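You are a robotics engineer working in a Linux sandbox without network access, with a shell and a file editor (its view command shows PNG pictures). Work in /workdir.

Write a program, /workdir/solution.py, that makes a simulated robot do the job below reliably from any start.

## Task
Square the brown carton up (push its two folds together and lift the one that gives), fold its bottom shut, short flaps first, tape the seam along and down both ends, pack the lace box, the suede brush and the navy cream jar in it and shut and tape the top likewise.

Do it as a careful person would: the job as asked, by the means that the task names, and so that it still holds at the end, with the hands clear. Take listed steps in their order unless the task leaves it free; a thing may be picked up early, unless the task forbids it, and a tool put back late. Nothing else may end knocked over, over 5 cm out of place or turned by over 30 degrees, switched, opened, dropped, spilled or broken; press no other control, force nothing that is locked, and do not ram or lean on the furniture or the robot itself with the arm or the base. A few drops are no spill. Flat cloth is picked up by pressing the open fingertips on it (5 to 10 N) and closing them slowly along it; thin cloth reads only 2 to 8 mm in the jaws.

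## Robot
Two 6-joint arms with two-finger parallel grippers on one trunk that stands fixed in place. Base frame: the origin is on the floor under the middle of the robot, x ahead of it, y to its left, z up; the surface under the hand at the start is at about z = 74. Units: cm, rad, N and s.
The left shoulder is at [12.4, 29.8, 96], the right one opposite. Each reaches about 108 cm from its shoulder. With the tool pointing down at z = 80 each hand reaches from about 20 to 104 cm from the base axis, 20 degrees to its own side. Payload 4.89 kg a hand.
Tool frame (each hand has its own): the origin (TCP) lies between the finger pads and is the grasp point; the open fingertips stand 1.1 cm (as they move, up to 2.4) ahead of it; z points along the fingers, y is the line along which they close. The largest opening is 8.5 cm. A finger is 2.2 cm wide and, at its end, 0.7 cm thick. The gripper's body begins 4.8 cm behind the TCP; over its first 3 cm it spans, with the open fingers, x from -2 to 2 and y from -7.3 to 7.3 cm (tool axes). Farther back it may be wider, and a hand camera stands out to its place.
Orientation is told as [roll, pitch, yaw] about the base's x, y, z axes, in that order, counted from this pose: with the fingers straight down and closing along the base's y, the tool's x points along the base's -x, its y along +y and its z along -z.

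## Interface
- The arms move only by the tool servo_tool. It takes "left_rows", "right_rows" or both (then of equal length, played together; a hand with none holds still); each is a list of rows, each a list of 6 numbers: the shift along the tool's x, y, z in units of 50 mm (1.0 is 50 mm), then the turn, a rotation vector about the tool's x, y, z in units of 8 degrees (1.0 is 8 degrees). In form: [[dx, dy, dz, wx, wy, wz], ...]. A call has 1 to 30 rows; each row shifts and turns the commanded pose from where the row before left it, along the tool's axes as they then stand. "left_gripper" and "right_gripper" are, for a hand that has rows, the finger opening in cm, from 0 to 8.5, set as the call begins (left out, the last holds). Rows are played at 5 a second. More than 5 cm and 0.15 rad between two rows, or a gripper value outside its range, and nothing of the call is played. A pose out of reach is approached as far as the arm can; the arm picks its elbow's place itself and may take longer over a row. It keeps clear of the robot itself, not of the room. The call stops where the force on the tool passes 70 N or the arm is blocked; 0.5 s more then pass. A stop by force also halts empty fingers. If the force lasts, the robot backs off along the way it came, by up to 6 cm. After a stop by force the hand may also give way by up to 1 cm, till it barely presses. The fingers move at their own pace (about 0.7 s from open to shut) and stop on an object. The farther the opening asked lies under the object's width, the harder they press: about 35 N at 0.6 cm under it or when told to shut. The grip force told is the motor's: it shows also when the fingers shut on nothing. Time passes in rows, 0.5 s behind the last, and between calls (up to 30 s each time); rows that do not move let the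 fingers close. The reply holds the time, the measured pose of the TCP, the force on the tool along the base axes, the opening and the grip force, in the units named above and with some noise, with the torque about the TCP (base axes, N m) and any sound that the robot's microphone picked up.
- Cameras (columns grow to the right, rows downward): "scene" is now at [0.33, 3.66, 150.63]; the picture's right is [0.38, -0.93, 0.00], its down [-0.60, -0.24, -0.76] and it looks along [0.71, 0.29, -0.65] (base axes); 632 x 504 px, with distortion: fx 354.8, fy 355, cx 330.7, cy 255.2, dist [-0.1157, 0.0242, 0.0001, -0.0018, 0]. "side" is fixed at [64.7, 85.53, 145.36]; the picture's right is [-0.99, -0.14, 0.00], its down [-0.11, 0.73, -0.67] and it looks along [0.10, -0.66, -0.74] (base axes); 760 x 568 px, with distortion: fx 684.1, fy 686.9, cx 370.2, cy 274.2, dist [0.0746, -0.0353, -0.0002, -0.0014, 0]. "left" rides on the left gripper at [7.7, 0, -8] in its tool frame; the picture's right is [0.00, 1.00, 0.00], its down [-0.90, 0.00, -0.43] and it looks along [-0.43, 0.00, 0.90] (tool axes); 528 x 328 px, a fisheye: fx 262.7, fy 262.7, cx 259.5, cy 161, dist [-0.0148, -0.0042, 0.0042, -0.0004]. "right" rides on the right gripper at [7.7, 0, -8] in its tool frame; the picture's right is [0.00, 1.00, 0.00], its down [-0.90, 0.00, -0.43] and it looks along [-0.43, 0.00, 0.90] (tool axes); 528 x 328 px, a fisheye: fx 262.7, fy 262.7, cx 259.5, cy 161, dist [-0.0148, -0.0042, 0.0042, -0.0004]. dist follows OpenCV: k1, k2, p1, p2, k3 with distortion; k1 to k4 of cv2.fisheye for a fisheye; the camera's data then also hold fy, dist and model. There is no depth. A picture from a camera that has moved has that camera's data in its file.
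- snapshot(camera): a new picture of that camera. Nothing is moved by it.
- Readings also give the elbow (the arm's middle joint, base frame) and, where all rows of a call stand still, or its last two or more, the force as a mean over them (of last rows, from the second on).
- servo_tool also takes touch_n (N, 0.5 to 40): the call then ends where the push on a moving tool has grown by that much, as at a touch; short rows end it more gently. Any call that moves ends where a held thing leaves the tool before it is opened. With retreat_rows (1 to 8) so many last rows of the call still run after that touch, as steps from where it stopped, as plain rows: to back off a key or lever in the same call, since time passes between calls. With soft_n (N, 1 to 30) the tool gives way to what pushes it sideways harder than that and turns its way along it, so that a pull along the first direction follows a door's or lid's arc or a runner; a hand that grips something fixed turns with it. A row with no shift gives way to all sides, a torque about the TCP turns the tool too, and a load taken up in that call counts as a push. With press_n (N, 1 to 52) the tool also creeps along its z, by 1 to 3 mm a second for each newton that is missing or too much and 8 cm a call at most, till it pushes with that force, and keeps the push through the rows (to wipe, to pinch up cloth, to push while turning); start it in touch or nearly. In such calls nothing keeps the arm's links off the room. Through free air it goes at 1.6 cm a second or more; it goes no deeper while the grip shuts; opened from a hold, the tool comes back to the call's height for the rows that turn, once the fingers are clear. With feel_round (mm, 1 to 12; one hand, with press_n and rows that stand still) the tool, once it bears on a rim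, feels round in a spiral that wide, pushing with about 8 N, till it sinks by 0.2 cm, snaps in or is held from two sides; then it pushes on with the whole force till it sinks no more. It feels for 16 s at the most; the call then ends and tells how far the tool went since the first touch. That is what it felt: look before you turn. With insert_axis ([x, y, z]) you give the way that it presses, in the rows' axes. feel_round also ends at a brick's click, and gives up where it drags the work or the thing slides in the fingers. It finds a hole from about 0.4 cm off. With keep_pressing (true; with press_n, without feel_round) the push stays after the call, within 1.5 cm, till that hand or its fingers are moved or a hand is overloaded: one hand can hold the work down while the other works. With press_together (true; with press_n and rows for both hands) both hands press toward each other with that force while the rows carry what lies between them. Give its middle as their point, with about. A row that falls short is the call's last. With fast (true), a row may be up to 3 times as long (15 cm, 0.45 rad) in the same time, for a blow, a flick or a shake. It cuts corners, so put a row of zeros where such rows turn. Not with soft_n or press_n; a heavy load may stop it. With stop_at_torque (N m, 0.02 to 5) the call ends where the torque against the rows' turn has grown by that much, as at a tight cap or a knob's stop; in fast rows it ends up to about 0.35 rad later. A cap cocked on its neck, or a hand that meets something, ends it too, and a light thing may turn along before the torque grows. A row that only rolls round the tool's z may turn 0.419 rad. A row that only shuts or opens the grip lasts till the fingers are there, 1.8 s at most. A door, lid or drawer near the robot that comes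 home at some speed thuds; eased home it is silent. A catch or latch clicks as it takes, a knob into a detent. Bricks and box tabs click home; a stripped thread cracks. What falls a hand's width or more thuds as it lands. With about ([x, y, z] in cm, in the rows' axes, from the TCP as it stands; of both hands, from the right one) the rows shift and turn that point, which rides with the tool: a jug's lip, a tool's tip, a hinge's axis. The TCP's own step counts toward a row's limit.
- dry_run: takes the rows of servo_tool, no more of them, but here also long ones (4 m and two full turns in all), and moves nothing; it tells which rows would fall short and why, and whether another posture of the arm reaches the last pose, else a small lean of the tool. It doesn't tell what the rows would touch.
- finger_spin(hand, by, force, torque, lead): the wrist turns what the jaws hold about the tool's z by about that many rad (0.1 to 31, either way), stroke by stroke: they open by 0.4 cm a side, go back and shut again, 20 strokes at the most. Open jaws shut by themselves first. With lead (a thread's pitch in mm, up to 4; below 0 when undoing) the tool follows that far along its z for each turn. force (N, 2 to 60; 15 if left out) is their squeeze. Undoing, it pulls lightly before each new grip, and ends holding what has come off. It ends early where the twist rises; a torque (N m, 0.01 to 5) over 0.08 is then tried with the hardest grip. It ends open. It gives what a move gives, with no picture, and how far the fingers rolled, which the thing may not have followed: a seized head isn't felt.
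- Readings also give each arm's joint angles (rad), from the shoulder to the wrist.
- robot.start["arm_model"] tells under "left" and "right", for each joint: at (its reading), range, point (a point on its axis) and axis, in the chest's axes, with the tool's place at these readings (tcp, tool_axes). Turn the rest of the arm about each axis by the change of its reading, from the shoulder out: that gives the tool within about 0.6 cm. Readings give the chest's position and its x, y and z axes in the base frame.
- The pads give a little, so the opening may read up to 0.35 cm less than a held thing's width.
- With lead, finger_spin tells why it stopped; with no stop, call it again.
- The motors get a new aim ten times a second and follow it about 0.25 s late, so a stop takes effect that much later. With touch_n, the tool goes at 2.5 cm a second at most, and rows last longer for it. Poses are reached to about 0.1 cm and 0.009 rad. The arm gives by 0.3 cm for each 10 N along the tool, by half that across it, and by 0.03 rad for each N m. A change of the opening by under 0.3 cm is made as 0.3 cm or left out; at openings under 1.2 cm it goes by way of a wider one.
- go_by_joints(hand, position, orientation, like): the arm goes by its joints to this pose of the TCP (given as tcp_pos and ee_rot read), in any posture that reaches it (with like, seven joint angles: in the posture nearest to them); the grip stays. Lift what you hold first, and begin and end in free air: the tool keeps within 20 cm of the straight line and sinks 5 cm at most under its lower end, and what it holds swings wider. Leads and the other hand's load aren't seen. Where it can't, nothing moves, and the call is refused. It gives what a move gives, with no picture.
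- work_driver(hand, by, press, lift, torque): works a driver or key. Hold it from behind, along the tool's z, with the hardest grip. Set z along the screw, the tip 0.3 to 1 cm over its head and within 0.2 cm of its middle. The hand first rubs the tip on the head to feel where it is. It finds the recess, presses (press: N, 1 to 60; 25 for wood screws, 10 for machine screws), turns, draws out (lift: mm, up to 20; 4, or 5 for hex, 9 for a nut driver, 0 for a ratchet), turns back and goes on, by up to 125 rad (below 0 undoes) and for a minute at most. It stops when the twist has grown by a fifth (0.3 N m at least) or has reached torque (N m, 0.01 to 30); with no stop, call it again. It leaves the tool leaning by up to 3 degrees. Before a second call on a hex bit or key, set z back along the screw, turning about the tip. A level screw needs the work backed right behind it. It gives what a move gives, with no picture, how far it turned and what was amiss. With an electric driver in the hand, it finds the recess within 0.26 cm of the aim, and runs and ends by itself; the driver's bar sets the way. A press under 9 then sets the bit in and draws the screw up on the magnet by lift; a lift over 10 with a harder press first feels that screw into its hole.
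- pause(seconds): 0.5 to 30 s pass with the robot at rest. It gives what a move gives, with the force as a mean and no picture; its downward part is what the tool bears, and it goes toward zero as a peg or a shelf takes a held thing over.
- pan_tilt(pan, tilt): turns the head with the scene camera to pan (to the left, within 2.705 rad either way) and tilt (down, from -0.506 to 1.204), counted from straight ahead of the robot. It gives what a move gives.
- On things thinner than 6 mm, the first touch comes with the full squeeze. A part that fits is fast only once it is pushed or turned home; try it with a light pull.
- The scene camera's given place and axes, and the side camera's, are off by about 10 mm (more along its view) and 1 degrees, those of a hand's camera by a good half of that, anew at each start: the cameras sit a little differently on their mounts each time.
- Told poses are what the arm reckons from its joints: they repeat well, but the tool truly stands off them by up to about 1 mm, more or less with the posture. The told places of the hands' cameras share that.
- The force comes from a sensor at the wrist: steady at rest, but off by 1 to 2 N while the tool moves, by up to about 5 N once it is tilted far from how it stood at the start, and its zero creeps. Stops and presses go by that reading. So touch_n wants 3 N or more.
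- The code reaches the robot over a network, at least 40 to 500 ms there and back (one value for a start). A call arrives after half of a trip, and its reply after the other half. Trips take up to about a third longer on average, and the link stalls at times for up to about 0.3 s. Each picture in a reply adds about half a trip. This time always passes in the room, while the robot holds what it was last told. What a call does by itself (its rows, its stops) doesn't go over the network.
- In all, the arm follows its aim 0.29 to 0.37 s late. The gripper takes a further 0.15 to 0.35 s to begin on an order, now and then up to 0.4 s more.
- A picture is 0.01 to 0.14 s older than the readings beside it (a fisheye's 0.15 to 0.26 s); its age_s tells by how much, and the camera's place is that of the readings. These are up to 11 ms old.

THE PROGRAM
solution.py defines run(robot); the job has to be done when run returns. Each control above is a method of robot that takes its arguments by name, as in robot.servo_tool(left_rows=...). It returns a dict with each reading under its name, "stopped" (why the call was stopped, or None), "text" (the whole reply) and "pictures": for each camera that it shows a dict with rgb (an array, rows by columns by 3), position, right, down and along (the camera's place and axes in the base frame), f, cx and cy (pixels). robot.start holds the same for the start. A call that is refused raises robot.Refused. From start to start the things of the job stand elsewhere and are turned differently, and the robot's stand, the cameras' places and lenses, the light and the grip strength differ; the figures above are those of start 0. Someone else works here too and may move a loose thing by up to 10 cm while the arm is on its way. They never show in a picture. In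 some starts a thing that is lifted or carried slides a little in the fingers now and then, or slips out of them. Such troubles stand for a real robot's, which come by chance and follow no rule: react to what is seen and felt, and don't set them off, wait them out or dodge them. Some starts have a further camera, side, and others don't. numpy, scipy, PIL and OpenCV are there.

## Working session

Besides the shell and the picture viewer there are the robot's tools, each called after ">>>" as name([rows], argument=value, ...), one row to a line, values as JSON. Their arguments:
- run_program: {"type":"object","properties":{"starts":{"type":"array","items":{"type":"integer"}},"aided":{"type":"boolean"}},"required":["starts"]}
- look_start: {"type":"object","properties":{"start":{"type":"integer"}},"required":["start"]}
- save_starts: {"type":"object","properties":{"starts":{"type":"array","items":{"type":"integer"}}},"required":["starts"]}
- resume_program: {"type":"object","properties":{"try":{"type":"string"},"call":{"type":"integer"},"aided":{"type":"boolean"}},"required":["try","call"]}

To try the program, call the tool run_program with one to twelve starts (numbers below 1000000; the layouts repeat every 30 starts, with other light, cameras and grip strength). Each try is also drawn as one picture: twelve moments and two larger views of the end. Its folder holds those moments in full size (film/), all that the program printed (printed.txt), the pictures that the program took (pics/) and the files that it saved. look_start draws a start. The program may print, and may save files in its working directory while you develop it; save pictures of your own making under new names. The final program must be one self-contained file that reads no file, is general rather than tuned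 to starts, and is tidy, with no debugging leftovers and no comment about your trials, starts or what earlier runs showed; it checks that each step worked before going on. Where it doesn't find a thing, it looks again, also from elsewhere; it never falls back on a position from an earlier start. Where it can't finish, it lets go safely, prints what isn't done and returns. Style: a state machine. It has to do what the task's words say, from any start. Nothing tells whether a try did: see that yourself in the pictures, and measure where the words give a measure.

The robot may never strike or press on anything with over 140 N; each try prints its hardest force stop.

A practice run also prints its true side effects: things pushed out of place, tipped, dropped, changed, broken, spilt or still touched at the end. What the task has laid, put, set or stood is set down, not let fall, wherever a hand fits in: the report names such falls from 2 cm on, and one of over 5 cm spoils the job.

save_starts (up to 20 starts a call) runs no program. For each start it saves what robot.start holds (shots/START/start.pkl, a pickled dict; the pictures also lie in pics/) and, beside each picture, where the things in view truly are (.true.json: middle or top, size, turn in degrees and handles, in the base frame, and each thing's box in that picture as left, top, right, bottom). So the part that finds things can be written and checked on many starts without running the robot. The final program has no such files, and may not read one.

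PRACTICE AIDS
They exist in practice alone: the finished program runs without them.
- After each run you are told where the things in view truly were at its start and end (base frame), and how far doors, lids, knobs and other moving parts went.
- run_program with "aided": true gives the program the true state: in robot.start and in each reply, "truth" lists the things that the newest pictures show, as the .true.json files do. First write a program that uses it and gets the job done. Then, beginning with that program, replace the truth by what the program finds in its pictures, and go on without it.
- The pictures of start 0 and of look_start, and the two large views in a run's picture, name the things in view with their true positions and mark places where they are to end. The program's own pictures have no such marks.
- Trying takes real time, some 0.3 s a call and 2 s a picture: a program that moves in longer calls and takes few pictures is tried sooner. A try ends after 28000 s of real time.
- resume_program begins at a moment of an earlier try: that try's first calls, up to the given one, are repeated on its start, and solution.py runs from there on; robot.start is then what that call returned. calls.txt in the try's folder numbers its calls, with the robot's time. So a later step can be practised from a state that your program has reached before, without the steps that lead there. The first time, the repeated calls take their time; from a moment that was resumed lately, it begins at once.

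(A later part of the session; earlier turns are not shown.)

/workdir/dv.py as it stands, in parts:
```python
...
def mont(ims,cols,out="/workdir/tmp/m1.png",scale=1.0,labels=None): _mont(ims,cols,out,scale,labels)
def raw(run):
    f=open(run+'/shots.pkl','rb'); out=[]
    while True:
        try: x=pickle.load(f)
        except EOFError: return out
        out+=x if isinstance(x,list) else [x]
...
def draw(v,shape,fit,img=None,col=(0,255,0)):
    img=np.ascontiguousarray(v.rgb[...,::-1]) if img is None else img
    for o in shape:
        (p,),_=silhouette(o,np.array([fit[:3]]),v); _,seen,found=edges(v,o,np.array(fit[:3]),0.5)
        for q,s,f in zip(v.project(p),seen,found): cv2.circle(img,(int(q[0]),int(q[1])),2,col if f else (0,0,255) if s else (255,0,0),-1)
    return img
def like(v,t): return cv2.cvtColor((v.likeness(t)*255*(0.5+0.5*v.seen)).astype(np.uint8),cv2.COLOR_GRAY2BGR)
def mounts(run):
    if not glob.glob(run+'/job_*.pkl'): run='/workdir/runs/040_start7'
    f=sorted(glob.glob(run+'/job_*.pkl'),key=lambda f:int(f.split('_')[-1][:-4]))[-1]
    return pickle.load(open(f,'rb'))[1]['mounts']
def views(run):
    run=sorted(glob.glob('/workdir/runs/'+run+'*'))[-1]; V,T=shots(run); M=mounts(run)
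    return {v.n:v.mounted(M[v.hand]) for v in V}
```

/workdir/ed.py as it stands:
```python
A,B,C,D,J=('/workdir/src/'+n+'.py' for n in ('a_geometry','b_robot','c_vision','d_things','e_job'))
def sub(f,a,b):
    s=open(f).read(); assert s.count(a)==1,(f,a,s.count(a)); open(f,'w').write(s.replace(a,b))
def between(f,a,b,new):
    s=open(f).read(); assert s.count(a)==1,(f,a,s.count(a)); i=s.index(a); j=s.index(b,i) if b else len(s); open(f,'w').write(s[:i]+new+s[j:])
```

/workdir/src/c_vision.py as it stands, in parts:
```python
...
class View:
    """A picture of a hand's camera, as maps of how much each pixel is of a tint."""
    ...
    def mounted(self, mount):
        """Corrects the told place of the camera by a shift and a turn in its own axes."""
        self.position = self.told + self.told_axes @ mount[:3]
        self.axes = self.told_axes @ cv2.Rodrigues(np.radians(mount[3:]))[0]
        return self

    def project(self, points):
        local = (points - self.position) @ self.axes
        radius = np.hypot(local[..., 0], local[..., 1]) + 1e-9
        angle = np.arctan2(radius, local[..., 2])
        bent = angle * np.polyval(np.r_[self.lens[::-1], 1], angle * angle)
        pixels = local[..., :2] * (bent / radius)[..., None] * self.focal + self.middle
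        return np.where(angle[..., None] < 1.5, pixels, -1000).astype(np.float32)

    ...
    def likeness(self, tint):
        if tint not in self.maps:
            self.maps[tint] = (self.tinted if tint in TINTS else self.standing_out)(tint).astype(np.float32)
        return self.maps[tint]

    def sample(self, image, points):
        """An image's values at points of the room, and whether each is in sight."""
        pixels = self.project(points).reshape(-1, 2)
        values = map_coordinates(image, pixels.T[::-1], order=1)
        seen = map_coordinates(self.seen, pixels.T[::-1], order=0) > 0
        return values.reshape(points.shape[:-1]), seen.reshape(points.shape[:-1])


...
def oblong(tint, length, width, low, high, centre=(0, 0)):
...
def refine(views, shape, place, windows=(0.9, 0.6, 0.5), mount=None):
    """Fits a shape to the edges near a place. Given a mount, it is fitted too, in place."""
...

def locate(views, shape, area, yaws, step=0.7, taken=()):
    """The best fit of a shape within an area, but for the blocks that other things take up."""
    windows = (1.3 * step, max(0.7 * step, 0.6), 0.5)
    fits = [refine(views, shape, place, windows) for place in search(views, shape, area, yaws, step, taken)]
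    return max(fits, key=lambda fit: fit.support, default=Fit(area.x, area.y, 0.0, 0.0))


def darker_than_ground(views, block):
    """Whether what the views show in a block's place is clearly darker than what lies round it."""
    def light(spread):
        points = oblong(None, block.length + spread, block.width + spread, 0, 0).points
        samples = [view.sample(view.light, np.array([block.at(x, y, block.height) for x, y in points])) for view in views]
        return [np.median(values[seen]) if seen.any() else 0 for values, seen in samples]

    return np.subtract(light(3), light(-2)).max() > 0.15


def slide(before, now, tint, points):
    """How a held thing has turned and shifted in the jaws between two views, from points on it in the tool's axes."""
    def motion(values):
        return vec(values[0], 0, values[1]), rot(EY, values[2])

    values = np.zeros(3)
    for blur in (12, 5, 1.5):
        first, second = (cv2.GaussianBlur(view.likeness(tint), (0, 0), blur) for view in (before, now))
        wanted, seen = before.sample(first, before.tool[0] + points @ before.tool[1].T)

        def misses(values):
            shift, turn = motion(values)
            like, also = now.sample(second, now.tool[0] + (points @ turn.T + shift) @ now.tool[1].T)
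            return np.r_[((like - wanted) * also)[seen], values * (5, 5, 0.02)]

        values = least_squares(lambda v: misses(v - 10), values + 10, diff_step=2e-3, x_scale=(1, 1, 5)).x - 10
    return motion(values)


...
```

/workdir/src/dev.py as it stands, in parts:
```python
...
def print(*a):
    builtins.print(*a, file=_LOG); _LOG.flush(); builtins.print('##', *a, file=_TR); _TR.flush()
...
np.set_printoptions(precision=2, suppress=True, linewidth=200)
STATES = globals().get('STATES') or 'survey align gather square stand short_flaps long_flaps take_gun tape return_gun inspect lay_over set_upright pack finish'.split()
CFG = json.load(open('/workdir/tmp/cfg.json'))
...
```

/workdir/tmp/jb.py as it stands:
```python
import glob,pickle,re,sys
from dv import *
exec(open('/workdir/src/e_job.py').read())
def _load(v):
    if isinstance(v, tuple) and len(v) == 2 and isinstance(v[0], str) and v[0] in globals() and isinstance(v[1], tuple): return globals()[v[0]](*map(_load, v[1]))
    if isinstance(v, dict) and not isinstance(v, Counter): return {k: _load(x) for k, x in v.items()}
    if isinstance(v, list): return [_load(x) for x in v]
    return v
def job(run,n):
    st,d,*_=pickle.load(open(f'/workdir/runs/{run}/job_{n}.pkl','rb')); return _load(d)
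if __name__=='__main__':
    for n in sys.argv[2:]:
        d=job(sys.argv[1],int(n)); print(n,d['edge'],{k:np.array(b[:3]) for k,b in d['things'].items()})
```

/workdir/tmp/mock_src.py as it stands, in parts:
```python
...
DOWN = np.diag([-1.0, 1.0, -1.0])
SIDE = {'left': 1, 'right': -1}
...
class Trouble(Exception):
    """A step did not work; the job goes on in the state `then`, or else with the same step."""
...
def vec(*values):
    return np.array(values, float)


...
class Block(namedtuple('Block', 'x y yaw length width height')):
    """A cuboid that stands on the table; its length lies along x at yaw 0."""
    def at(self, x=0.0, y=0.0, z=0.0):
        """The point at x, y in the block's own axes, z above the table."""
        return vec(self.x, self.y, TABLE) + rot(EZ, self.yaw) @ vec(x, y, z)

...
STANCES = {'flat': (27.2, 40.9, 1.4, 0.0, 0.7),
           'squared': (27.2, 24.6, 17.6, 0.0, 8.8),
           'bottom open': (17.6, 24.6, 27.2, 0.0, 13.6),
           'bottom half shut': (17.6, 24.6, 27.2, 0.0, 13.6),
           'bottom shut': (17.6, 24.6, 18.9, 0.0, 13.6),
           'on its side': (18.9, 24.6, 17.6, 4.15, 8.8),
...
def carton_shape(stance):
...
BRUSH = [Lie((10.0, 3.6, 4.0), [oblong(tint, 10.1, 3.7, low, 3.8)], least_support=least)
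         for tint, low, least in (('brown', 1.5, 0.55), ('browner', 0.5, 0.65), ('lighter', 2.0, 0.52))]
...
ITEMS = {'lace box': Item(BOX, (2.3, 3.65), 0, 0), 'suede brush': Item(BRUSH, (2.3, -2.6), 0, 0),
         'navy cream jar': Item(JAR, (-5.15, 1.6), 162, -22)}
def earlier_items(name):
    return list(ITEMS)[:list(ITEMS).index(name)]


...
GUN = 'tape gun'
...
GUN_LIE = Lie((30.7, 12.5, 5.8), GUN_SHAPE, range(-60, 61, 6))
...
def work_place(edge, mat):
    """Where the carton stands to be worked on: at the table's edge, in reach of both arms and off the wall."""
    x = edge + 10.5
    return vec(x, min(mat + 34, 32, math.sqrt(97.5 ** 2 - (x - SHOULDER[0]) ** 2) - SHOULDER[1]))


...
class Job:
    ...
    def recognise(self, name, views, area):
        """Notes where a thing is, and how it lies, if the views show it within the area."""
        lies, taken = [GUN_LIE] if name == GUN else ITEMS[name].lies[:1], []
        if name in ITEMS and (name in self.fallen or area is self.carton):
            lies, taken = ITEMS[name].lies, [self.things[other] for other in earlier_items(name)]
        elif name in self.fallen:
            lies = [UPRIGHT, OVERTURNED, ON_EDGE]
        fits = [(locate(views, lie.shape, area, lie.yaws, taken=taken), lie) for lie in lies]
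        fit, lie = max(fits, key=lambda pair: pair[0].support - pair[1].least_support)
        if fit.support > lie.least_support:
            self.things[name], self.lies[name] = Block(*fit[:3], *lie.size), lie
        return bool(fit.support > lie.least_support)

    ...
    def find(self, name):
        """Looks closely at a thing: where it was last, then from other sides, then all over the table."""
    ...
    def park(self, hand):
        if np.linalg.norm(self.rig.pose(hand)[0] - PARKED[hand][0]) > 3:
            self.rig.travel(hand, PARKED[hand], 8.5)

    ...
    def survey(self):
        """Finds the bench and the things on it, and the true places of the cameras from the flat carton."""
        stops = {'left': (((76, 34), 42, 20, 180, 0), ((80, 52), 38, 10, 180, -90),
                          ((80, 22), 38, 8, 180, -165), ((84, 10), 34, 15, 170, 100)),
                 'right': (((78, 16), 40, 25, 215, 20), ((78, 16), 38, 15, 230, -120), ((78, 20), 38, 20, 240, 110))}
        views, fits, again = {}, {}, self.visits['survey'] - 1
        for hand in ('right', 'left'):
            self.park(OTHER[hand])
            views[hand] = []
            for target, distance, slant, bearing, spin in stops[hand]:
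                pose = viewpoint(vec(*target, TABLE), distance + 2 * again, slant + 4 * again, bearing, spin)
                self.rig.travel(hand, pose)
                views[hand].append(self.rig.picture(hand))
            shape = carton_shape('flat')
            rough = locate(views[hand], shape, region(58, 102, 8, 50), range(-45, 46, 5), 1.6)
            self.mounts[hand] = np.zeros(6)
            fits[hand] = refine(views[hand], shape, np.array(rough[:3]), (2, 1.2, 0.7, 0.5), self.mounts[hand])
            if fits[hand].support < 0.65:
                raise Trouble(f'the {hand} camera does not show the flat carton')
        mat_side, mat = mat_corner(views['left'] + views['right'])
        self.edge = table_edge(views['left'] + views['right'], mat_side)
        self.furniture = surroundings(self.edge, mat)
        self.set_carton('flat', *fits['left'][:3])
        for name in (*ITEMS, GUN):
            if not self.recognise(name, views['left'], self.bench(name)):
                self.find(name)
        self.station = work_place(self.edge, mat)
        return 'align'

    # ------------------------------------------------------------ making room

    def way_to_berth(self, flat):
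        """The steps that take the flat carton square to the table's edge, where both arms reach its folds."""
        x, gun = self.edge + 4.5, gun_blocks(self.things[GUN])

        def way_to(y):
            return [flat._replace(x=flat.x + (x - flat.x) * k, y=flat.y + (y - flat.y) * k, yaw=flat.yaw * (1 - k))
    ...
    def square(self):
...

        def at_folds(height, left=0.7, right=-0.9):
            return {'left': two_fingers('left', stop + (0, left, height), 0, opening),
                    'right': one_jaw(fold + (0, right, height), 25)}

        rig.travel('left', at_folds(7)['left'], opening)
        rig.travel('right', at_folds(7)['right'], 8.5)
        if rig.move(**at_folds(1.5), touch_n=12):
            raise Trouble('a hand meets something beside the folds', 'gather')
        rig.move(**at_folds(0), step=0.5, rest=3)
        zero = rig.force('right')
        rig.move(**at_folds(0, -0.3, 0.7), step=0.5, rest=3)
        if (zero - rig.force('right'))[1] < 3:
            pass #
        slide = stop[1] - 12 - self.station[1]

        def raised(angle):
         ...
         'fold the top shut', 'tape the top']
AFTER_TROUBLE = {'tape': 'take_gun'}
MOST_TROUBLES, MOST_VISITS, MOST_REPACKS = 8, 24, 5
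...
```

```bash
cd /workdir && cat > tmp/e135.py <<'EOF'
from ed import *
between(C,"def darker_than_ground","def slide(before",'''def darker_than_ground(views, block):
    """Whether what the views show in a block's place is darker than what lies round it."""
    def light(spread):
        rim = oblong(None, block.length + spread, block.width + spread, 0, 0).points
        samples = [view.sample(view.light, np.array([block.at(x, y, block.height) for x, y in rim])) for view in views]
        return np.concatenate([values[seen] for values, seen in samples])

    return np.median(light(-2)) < np.median(light(3))


''')
sub(C,"def locate(views, shape, area, yaws, step=0.7, taken=()):","def locate(views, shape, area, yaws, step=0.7, taken=(), plausible=None):")
sub(C,'"""The best fit of a shape within an area, but for the blocks that other things take up."""','"""The best plausible fit of a shape within an area, but for the blocks that other things take up."""')
sub(C,"return max(fits, key=lambda fit: fit.support, default","return max(filter(plausible, fits), key=lambda fit: fit.support, default")
sub(J,'''        lies, taken = [GUN_LIE] if name == GUN else ITEMS[name].lies[:1], []
''','''        def plausible(fit):  # the instruction card shows cartons that are shaped like the brush, but on white paper
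            at_card = name == 'suede brush' and fit.support > 0 and fit.x > self.edge + 33
            return not (at_card and darker_than_ground(views, Block(*fit[:3], *BRUSH[0].size)))

        lies, taken = [GUN_LIE] if name == GUN else ITEMS[name].lies[:1], []
''')
sub(J,"lie.yaws, taken=taken), lie)","lie.yaws, taken=taken, plausible=plausible), lie)")
sub(J,'''        self.station = work_place(self.edge, mat)
        return 'align'
''','''        self.station = work_place(self.edge, mat)
        return 'align'

    def review(self):
        """Looks for all items again after a hand has met something where the table seemed to be free."""
        for name in ITEMS:
            self.find(name)
        self.park('right')
        return 'align'
''')
sub(J,"raise Trouble('a hand meets something beside the folds', 'gather')","raise Trouble('a hand meets something beside the folds', 'review')")
sub(J,"AFTER_TROUBLE = {'tape': 'take_gun'}","AFTER_TROUBLE = {'align': 'review', 'gather': 'review', 'tape': 'take_gun'}")
EOF
PYTHONPATH=. python3 tmp/e135.py; sed -i "s/'survey align gather/'survey review align gather/" src/dev.py; awk 'length>120' src/[a-e]_*.py
cat > tmp/dg.py <<'EOF'
# degraded-picture replay: R=run prefixes, G=list of (gain, cast, blur, noise)
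import sys,os; sys.path.insert(0,'tmp')
from jb import *
rng=np.random.default_rng(0)
def degrade(rgb,gain,cast,blur,noise):
    x=rgb.astype(np.float32)
    if blur: x=cv2.GaussianBlur(x,(0,0),blur)
    x=x*gain*np.exp(vec(cast,0,-cast))+rng.normal(0,1,x.shape)*noise
    return np.clip(x,0,255).astype(np.uint8)
def view(s,M,g=None):
    p=dict(s['pic']); p['rgb']=cv2.imdecode(p['rgb'],1)
    if g: p['rgb']=degrade(p['rgb'],*g)
    v=View(p,s['hand'],(np.array(s['p']),Rotation.from_euler('xyz',s['rot']).as_matrix()@DOWN),s['o']); v.rgb=p['rgb']
    return v.mounted(M[s['hand']])
def tape(views,carton):
    top=carton.height
    parts = [('seam', views, [carton.at(x, y, top) for x in (-0.9, 0.9) for y in np.arange(-11.5, 11.6, 0.5)])]
    parts += [(hand + ' end', [v], [carton.at(0, 12.3 * side, top - down) for down in np.arange(0.5, 3.6, 0.25)]) for (hand, side), v in zip(SIDE.items(), views[1:])]
    parts += [('bare',views,[carton.at(x, y, top) for x in (-5.5, 5.5) for y in np.arange(-11.5, 11.6, 0.5)])]
    return [np.mean(np.max([np.prod(v.sample(v.likeness('orange'), np.array(P)), axis=0) for v in sights],axis=0)>0.35) for _,sights,P in parts]
if __name__=='__main__':
  GS=eval(os.environ['G'])
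  for run in os.environ['R'].split(','):
    run=sorted(glob.glob('/workdir/runs/'+run))[-1]; name=run.split('/')[-1]; M=mounts(run); R=raw(run)
    ns=sorted(int(f.split('_')[-1][:-4]) for f in glob.glob(run+'/job_*.pkl'))
    base=np.median([cv2.imdecode(s['pic']['rgb'],1)[:200,90:-90,1].mean() for s in R if s['hand']=='left'])
    G=[(g[0]/base,*g[1:]) for g in GS]; res={}
    def add(key,f0,fs): res.setdefault(key,[]).append([[f0.support,0]]+[[f.support,math.dist(f[:2],f0[:2])] for f in fs])
    for i,s in enumerate(R):
        if s['hand']!='left' or s['state']=='survey': continue
        d=job(name,max(n for n in ns if n<s['n'])); v=view(s,M); W=[view(s,M,g) for g in G]; who=s['who']
        if 'sight_carton' in who:
            last=d['carton']; st=d['stance']
            if st=='bottom shut' and s['state']=='long_flaps': continue
            area, yaws = last._replace(length=26, width=26), last.yaw + np.arange(-36, 37, 6)
            f0=locate([v],carton_shape(st),area,yaws,1.4); add(st,f0,[locate([w],carton_shape(st),area,yaws,1.4) for w in W])
            if s['state']=='inspect' and i+2<len(R):
                c=Block(*f0[:3],*STANCES[st][:3]); print('   tape',st,*[np.array(tape([view(x,M,g) for x in R[i:i+3]],c)) for g in [None]+G])
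            if st=='top open':
                for nm in d['packed']:
                    fits=[max((locate([w],l.shape,last,l.yaws,taken=[d['things'][o] for o in earlier_items(nm)]) for l in ITEMS[nm].lies[:1]),key=lambda f:f.support) for w in [v]+W]
                    add('in '+nm,fits[0],fits[1:])
        else:
            for nm,b in d['things'].items():
                lie=GUN_LIE if nm==GUN else ITEMS[nm].lies[0]
                if nm in d['packed'] or np.linalg.norm(v.project(b.at(z=3)[None])[0]-(264,130))>110: continue
                f0=refine([v],lie.shape,np.array(b[:3]))
                if f0.support<0.6: continue
                if 'look' in who: add(nm,f0,[locate([w],lie.shape,Block(*b[:2],0,28,28,0),lie.yaws) for w in W])
                else: add('near '+nm,f0,[refine([w],lie.shape,np.array(f0[:3]),(0.8,)) for w in W])
    print(name,'base',int(base))
    for k,r in res.items():
        r=np.array(r); print('   %-22s'%k,len(r),' | '.join('%.2f %.1f'%(r[:,j,0].min(),r[:,j,1].max()) for j in range(r.shape[1])))
EOF
time R=064_start144,064_start172 G="[(200,0,0,1),(235,0,0,1),(200,0.1,0,1),(200,-0.1,0,1),(65,0,0,2.5),(120,0,1.2,5)]" PYTHONPATH=.:$PYTHONPATH python3 tmp/dg.py
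```

```text
064_start144 base 112
   lace box               2 1.00 0.0 | 1.00 0.0 | 1.00 0.0 | 1.00 0.0 | 1.00 0.0 | 1.00 0.0 | 1.00 0.0
   near lace box          2 0.86 0.0 | 0.86 0.0 | 0.95 0.0 | 0.95 0.1 | 0.82 0.0 | 0.86 0.0 | 0.82 0.0
   suede brush            3 1.00 0.0 | 0.27 2.5 | 0.00 4.8 | 0.27 2.5 | 0.00 1.7 | 1.00 0.1 | 1.00 0.0
   tape gun               4 0.92 0.0 | 0.92 0.0 | 0.92 0.0 | 0.92 0.0 | 0.92 0.0 | 0.92 0.0 | 0.92 0.0
   near tape gun          4 0.90 0.0 | 0.89 0.0 | 0.81 0.0 | 0.85 0.0 | 0.89 0.0 | 0.76 0.0 | 0.86 0.0
   navy cream jar         2 0.65 0.0 | 0.65 0.0 | 0.55 0.0 | 0.65 0.0 | 0.55 0.0 | 0.65 0.0 | 0.55 0.0
   near suede brush       1 1.00 0.0 | 1.00 0.0 | 0.96 0.0 | 1.00 0.0 | 1.00 0.0 | 1.00 0.0 | 1.00 0.0
   near navy cream jar    1 0.65 0.0 | 0.70 0.0 | 0.75 0.0 | 0.75 0.0 | 0.75 0.0 | 0.00 0.0 | 0.00 0.2
064_start172 base 118
   lace box               3 1.00 0.0 | 1.00 0.0 | 1.00 0.0 | 1.00 0.0 | 1.00 0.0 | 1.00 0.0 | 1.00 0.1
   navy cream jar         9 0.80 0.0 | 0.80 0.0 | 0.75 0.0 | 0.80 0.0 | 0.80 0.0 | 0.70 0.0 | 0.55 0.1
   near navy cream jar    2 0.85 0.0 | 0.85 0.0 | 0.85 0.0 | 0.85 0.0 | 0.85 0.0 | 0.85 0.1 | 0.90 0.1
   suede brush            5 1.00 0.0 | 0.96 0.2 | 0.38 1.4 | 0.96 0.2 | 0.88 0.2 | 1.00 0.0 | 1.00 0.0
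   near suede brush       3 0.83 0.0 | 0.83 0.1 | 0.83 0.1 | 0.83 0.1 | 0.83 0.1 | 0.83 0.0 | 0.83 0.1
   tape gun               4 0.92 0.0 | 0.92 0.0 | 0.92 0.0 | 0.92 0.0 | 0.92 0.0 | 0.92 0.0 | 0.92 0.0
   near tape gun          4 0.82 0.0 | 0.82 0.0 | 0.82 0.0 | 0.82 0.0 | 0.82 0.0 | 0.86 0.0 | 0.86 0.0
   near lace box          1 1.00 0.0 | 1.00 0.0 | 1.00 0.0 | 1.00 0.0 | 1.00 0.0 | 1.00 0.0 | 1.00 0.0
real	1m43.061s
user	1m42.554s
sys	0m0.573s
```

```bash
cd /workdir && python3 - <<'EOF'
s=open('/workdir/tmp/dg.py').read()
s=s.replace("who=s['who']","who=s['who']+TRACE.get(s['n']-1,'')")
s=s.replace("    ns=sorted(","    TRACE={int(l.split()[0]):l for l in open(run+'/trace.txt') if l[0].isdigit()}\n    ns=sorted(")
s=s.replace("def add(key,f0,fs): res","def add(key,f0,fs):\n        if min(f.support for f in fs)<float(os.environ.get('LOW',0)): print('      low',key,s['n'],np.array(f0),np.array([f.support for f in fs]))\n        res")
open('/workdir/tmp/dg.py','w').write(s)
EOF
time LOW=0.6 R=064_start144,064_start159 G="[(200,0,0,1),(235,0,0,1),(200,0.1,0,1),(200,-0.1,0,1),(65,0,0,2.5),(120,0,1.2,5)]" PYTHONPATH=.:$PYTHONPATH python3 tmp/dg.py
```

```text
      low flat 20 [72.43 25.97 -1.62  0.98] [0.93 0.54 0.89 0.91 0.98 0.98]
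      low suede brush 50 [ 78.24   1.99 165.62   1.  ] [1.   0.29 1.   0.46 1.   1.  ]
   tape bottom shut [1. 1. 1. 0.] [1. 1. 1. 0.] [1. 1. 1. 0.] [1. 1. 1. 0.] [1. 1. 1. 0.] [1. 1. 1. 0.] [1. 1. 1. 0.]
      low suede brush 198 [ 78.28   1.93 164.66   1.  ] [0.88 0.   0.27 0.32 1.   1.  ]
      low navy cream jar 213 [68.48  1.51  0.    0.65] [0.65 0.55 0.65 0.55 0.6  0.5 ]
      low in suede brush 226 [71.85 29.01  1.36  0.  ] [0.   0.   0.   0.   0.42 0.  ]
      low near navy cream jar 230 [68.57  1.68 -0.    0.65] [0.65 0.75 0.75 0.75 0.6  0.  ]
      low in navy cream jar 241 [64.13 31.25  0.    0.  ] [0. 0. 0. 0. 0. 0.]
      low in suede brush 241 [71.9  29.03  1.58  0.  ] [0.   0.   0.   0.   0.5  0.33]
      low in navy cream jar 243 [64.08 31.3   0.    0.  ] [0. 0. 0. 0. 0. 0.]
      low in suede brush 243 [72.66 29.03  2.81  0.  ] [0.   0.   0.   0.   0.38 0.42]
   tape top shut [1. 1. 1. 0.] [1. 1. 1. 0.] [1. 1. 1. 0.] [1. 1. 1. 0.] [1. 1. 1. 0.] [1. 1. 1. 0.] [1. 1. 1. 0.]
064_start144 base 112
   flat                   3 0.88 0.0 | 0.89 0.1 | 0.54 0.2 | 0.89 0.1 | 0.88 0.1 | 0.88 0.0 | 0.86 0.1
   lace box               2 1.00 0.0 | 1.00 0.0 | 1.00 0.0 | 1.00 0.0 | 1.00 0.0 | 1.00 0.0 | 1.00 0.0
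   near lace box          2 0.86 0.0 | 0.86 0.0 | 0.95 0.0 | 0.95 0.1 | 0.82 0.0 | 0.86 0.0 | 0.82 0.0
   suede brush            3 1.00 0.0 | 0.88 0.0 | 0.00 5.1 | 0.27 2.5 | 0.32 2.5 | 1.00 0.0 | 1.00 0.0
   squared                2 0.91 0.0 | 0.88 0.1 | 0.73 0.1 | 0.94 0.0 | 0.88 0.1 | 0.94 0.1 | 0.90 0.1
   bottom open            1 1.00 0.0 | 1.00 0.0 | 0.98 0.0 | 0.93 0.0 | 1.00 0.0 | 0.98 0.0 | 0.97 0.0
   bottom half shut       1 0.72 0.0 | 0.68 0.0 | 0.77 0.1 | 0.73 0.7 | 0.72 0.0 | 0.73 0.0 | 0.75 0.7
   bottom shut            3 0.85 0.0 | 0.85 0.0 | 0.75 0.1 | 0.85 0.0 | 0.85 0.0 | 0.84 0.0 | 0.84 0.0
   tape gun               4 0.92 0.0 | 0.92 0.0 | 0.92 0.0 | 0.92 0.0 | 0.92 0.0 | 0.92 0.0 | 0.92 0.0
   near tape gun          4 0.90 0.0 | 0.89 0.0 | 0.81 0.0 | 0.89 0.0 | 0.85 0.0 | 0.76 0.0 | 0.85 0.0
   on its side            1 1.00 0.0 | 1.00 0.0 | 0.97 0.0 | 1.00 0.0 | 0.98 0.0 | 1.00 0.0 | 0.95 0.0
   top open               5 0.93 0.0 | 0.95 0.0 | 0.93 0.0 | 0.95 0.0 | 0.96 0.0 | 0.93 0.0 | 0.91 0.1
   in lace box            4 0.91 0.0 | 0.91 0.1 | 0.91 0.1 | 0.91 0.0 | 0.91 0.1 | 0.91 0.1 | 0.86 0.1
   navy cream jar         2 0.65 0.0 | 0.65 0.0 | 0.55 0.0 | 0.65 0.0 | 0.55 0.0 | 0.60 0.0 | 0.50 0.0
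   near suede brush       1 1.00 0.0 | 1.00 0.0 | 0.96 0.0 | 1.00 0.0 | 1.00 0.0 | 1.00 0.0 | 1.00 0.0
   in suede brush         3 0.00 0.0 | 0.00 0.5 | 0.00 0.5 | 0.00 0.7 | 0.00 0.0 | 0.38 12.5 | 0.00 12.7
   near navy cream jar    1 0.65 0.0 | 0.65 0.0 | 0.75 0.0 | 0.75 0.0 | 0.75 0.0 | 0.60 0.2 | 0.00 0.1
   in navy cream jar      2 0.00 0.0 | 0.00 0.7 | 0.00 0.7 | 0.00 0.0 | 0.00 0.7 | 0.00 0.8 | 0.00 0.7
   top half shut          1 0.98 0.0 | 0.98 0.0 | 0.98 0.1 | 0.98 0.0 | 1.00 0.0 | 0.97 0.0 | 0.95 0.0
   top shut               2 0.84 0.0 | 0.84 0.0 | 0.71 0.1 | 0.84 0.0 | 0.84 0.0 | 0.84 0.0 | 0.83 0.1
      low flat 20 [87.42 29.88  4.58  1.  ] [1.   0.84 0.26 1.   0.98 0.95]
      low flat 36 [74.05 29.06  1.07  1.  ] [1.   0.87 0.   1.   1.   0.98]
      low navy cream jar 38 [73.93  3.04  0.    1.  ] [1. 1. 0. 1. 1. 1.]
      low suede brush 52 [86.22  2.34 82.14  1.  ] [1.   0.96 0.   1.   1.   1.  ]
      low near suede brush 54 [85.86  2.54 82.07  1.  ] [0.83 0.71 0.   0.83 1.   1.  ]
      low lace box 65 [98.42  6.78 21.34  1.  ] [1. 1. 0. 1. 1. 1.]
      low near lace box 67 [98.09  6.41 21.6   1.  ] [1. 1. 0. 1. 1. 1.]
      low flat 78 [73.82 29.09  0.82  1.  ] [1.   0.91 0.   1.   1.   0.96]
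      low squared 95 [73.99 19.58  3.13  1.  ] [1.   0.91 0.   1.   1.   0.98]
      low squared 97 [73.92 19.7   3.2   0.98] [0.98 0.98 0.   0.98 0.96 0.96]
      low bottom open 107 [79.11 22.46  0.52  1.  ] [1.   1.   0.28 1.   1.   0.95]
      low bottom half shut 116 [79.01 22.51  0.53  1.  ] [1.   1.   0.32 1.   1.   1.  ]
      low bottom shut 132 [80.43 23.52  5.76  0.89] [0.89 0.88 0.   0.89 0.88 0.88]
      low bottom shut 197 [80.16 23.52  5.36  0.95] [0.97 0.97 0.   0.95 0.98 0.98]
   tape bottom shut [1. 1. 1. 0.] [1. 1. 1. 0.] [1. 1. 1. 0.] [1. 1. 1. 1.] [1. 1. 1. 0.] [1. 1. 1. 0.] [1. 1. 1. 0.]
      low bottom shut 207 [80.07 23.56  5.36  0.97] [0.95 0.97 0.43 0.97 0.97 0.95]
      low on its side 217 [71.46 22.02  0.3   1.  ] [1.   1.   0.15 1.   1.   1.  ]
      low top open 229 [79.31 22.55  0.75  0.97] [0.97 0.97 0.42 0.97 0.95 0.93]
      low lace box 231 [93.7  38.41 90.14  1.  ] [1. 1. 0. 1. 1. 1.]
      low near lace box 234 [93.94 38.11 90.36  1.  ] [1.   1.   0.41 1.   1.   1.  ]
      low top open 245 [79.29 22.54  0.73  0.97] [0.97 0.97 0.43 0.98 0.95 0.95]
      low in lace box 245 [81.5  26.21  0.75  1.  ] [1. 1. 0. 1. 1. 1.]
      low suede brush 247 [75.71 -5.9  30.4   1.  ] [0.88 0.79 0.   0.92 1.   1.  ]
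      low near suede brush 250 [75.75 -6.23 30.5   1.  ] [0.88 0.83 0.   0.88 1.   1.  ]
      low top open 261 [79.27 22.53  0.73  0.97] [0.97 0.97 0.42 0.97 0.95 0.93]
      low in suede brush 261 [81.59 30.58 -0.05  0.  ] [0.29 0.   0.   0.   0.   0.58]
      low in lace box 261 [81.44 26.13  0.63  1.  ] [1. 1. 0. 1. 1. 1.]
      low navy cream jar 263 [98.01 24.05 -0.    1.  ] [1. 1. 0. 1. 1. 1.]
      low near navy cream jar 265 [97.81 23.93  0.    1.  ] [0.95 0.95 0.   0.95 0.75 0.  ]
      low top open 277 [79.38 22.54  0.73  0.95] [0.95 0.95 0.   0.95 0.97 0.9 ]
      low in navy cream jar 277 [73.96 23.46  0.    0.  ] [0.  0.  0.  0.  0.  0.4]
      low in suede brush 277 [ 71.94  29.   162.89   0.25] [0.29 0.   0.38 0.   0.5  0.46]
      low in lace box 277 [81.47 26.15  0.83  0.95] [0.95 1.   0.   1.   0.91 0.91]
      low top open 279 [79.37 22.52  0.67  0.97] [0.95 0.95 0.31 0.97 0.97 0.9 ]
      low in navy cream jar 279 [73.44 23.06  0.    0.  ] [0. 0. 0. 0. 0. 0.]
      low in suede brush 279 [ 71.81  28.29 175.02   0.25] [0.25 0.25 0.   0.25 0.42 0.58]
      low in lace box 279 [81.44 26.07  0.84  1.  ] [1.   1.   0.   1.   0.91 0.95]
      low top half shut 289 [79.27 22.36  0.81  0.98] [0.98 0.97 0.   0.98 0.98 0.97]
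      low top shut 306 [78.91 22.46  1.73  0.83] [0.83 0.83 0.17 0.83 0.83 0.83]
      low top shut 367 [78.94 22.39  1.88  0.98] [0.98 0.98 0.   0.98 0.98 0.98]
   tape top shut [1. 1. 1. 0.] [1. 1. 1. 0.] [1. 1. 1. 0.] [1. 1. 1. 1.] [1. 1. 1. 0.] [1. 1. 1. 0.] [1. 1. 1. 0.]
064_start159 base 121
   flat                   3 1.00 0.0 | 1.00 0.0 | 0.84 0.1 | 0.00 15.4 | 1.00 0.0 | 0.98 0.0 | 0.95 0.0
   navy cream jar         2 1.00 0.0 | 1.00 0.0 | 1.00 0.0 | 0.00 1.7 | 1.00 0.0 | 1.00 0.0 | 1.00 0.0
   near navy cream jar    2 1.00 0.0 | 0.95 0.0 | 0.95 0.1 | 0.00 0.1 | 0.95 0.0 | 0.75 0.1 | 0.00 0.1
   suede brush            2 1.00 0.0 | 0.88 0.1 | 0.79 0.1 | 0.00 13.3 | 0.92 0.1 | 1.00 0.0 | 1.00 0.0
   near suede brush       2 1.00 0.0 | 0.83 0.1 | 0.71 0.1 | 0.00 0.2 | 0.83 0.1 | 1.00 0.0 | 1.00 0.0
   lace box               2 1.00 0.0 | 1.00 0.0 | 1.00 0.0 | 0.00 4.1 | 1.00 0.0 | 1.00 0.0 | 1.00 0.0
   near lace box          2 1.00 0.0 | 1.00 0.0 | 1.00 0.0 | 0.00 0.6 | 1.00 0.0 | 1.00 0.0 | 1.00 0.0
   squared                2 0.98 0.0 | 0.98 0.0 | 0.91 0.0 | 0.00 12.6 | 0.98 0.0 | 0.96 0.0 | 0.96 0.0
   bottom open            1 1.00 0.0 | 1.00 0.0 | 1.00 0.0 | 0.28 7.3 | 1.00 0.0 | 1.00 0.0 | 0.95 0.0
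   bottom half shut       1 1.00 0.0 | 1.00 0.0 | 1.00 0.1 | 0.32 8.8 | 1.00 0.0 | 1.00 0.0 | 1.00 0.0
   bottom shut            3 0.89 0.0 | 0.89 0.0 | 0.88 0.0 | 0.00 11.4 | 0.89 0.0 | 0.88 0.0 | 0.88 0.0
   tape gun               4 0.92 0.0 | 0.73 0.1 | 0.71 0.1 | 0.71 0.1 | 0.71 0.0 | 0.92 0.0 | 0.92 0.0
   near tape gun          4 0.90 0.0 | 0.89 0.0 | 0.87 0.0 | 0.84 0.0 | 0.89 0.0 | 0.89 0.0 | 0.89 0.0
   on its side            1 1.00 0.0 | 1.00 0.0 | 1.00 0.0 | 0.15 9.4 | 1.00 0.0 | 1.00 0.0 | 1.00 0.0
   top open               5 0.95 0.0 | 0.95 0.0 | 0.95 0.1 | 0.00 10.2 | 0.95 0.0 | 0.95 0.0 | 0.90 0.0
   in lace box            4 0.95 0.0 | 0.95 0.0 | 1.00 0.0 | 0.00 4.3 | 1.00 0.0 | 0.91 0.1 | 0.91 0.1
   in suede brush         3 0.00 0.0 | 0.25 6.2 | 0.00 11.8 | 0.00 11.1 | 0.00 9.8 | 0.00 12.8 | 0.46 11.2
   in navy cream jar      2 0.00 0.0 | 0.00 0.0 | 0.00 1.4 | 0.00 6.0 | 0.00 0.8 | 0.00 1.2 | 0.00 0.4
   top half shut          1 0.98 0.0 | 0.98 0.0 | 0.97 0.0 | 0.00 13.3 | 0.98 0.0 | 0.98 0.0 | 0.97 0.0
   top shut               2 0.83 0.0 | 0.83 0.0 | 0.83 0.0 | 0.00 14.5 | 0.83 0.0 | 0.83 0.0 | 0.83 0.0
real	3m5.615s
user	3m3.735s
sys	0m1.974s
```

```bash
cd /workdir && cat > tmp/jr1.py <<'EOF'
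import sys; sys.path.insert(0,'tmp')
from dg import *
ims=[]
for run,n,g in (('064_start144',213,None),('064_start144',230,None),('064_start159',265,None),('064_start159',265,(1,0,1.2,5)),('064_start144',198,(235/112,0,0,1))):
    s=[s for s in raw('runs/'+run) if s['n']==n][0]; M=mounts('runs/'+run); v=view(s,M,g)
    d=job(run,max(int(f.split('_')[-1][:-4]) for f in glob.glob(f'runs/{run}/job_*.pkl') if int(f.split('_')[-1][:-4])<n))
    nm='navy cream jar' if n!=198 else 'suede brush'; b=d['things'][nm]; sh=ITEMS[nm].lies[0].shape
    f=refine([v],sh,np.array(b[:3])); c=v.project(b.at(z=4)[None])[0].astype(int); print(f)
    crop=lambda im: cv2.resize(cv2.getRectSubPix(im,(150,150),(float(c[0]),float(c[1]))),None,fx=2,fy=2)
    ims+=[crop(draw(v,sh,f)),crop(like(v,sh[0].tint))]
mont(ims[0::2]+ims[1::2],5)
EOF
PYTHONPATH=.:$PYTHONPATH python3 tmp/jr1.py
```

```text
Fit(x=np.float64(68.47607736323303), y=np.float64(1.5093562510191365), yaw=np.float64(0.0018194551608021424), support=np.float64(0.65))
Fit(x=np.float64(68.56827570327144), y=np.float64(1.6833973797314339), yaw=np.float64(-0.003716889835175565), support=np.float64(0.65))
Fit(x=np.float64(97.81432319141642), y=np.float64(23.934920127456206), yaw=np.float64(0.0011207526138086608), support=np.float64(1.0))
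Fit(x=np.float64(97.78177706414297), y=np.float64(24.03219233865255), yaw=np.float64(-0.0004010903918460636), support=np.float64(0.0))
Fit(x=np.float64(78.28288520037962), y=np.float64(1.9238049306038019), yaw=np.float64(164.24242709406354), support=np.float64(0.6875))
```

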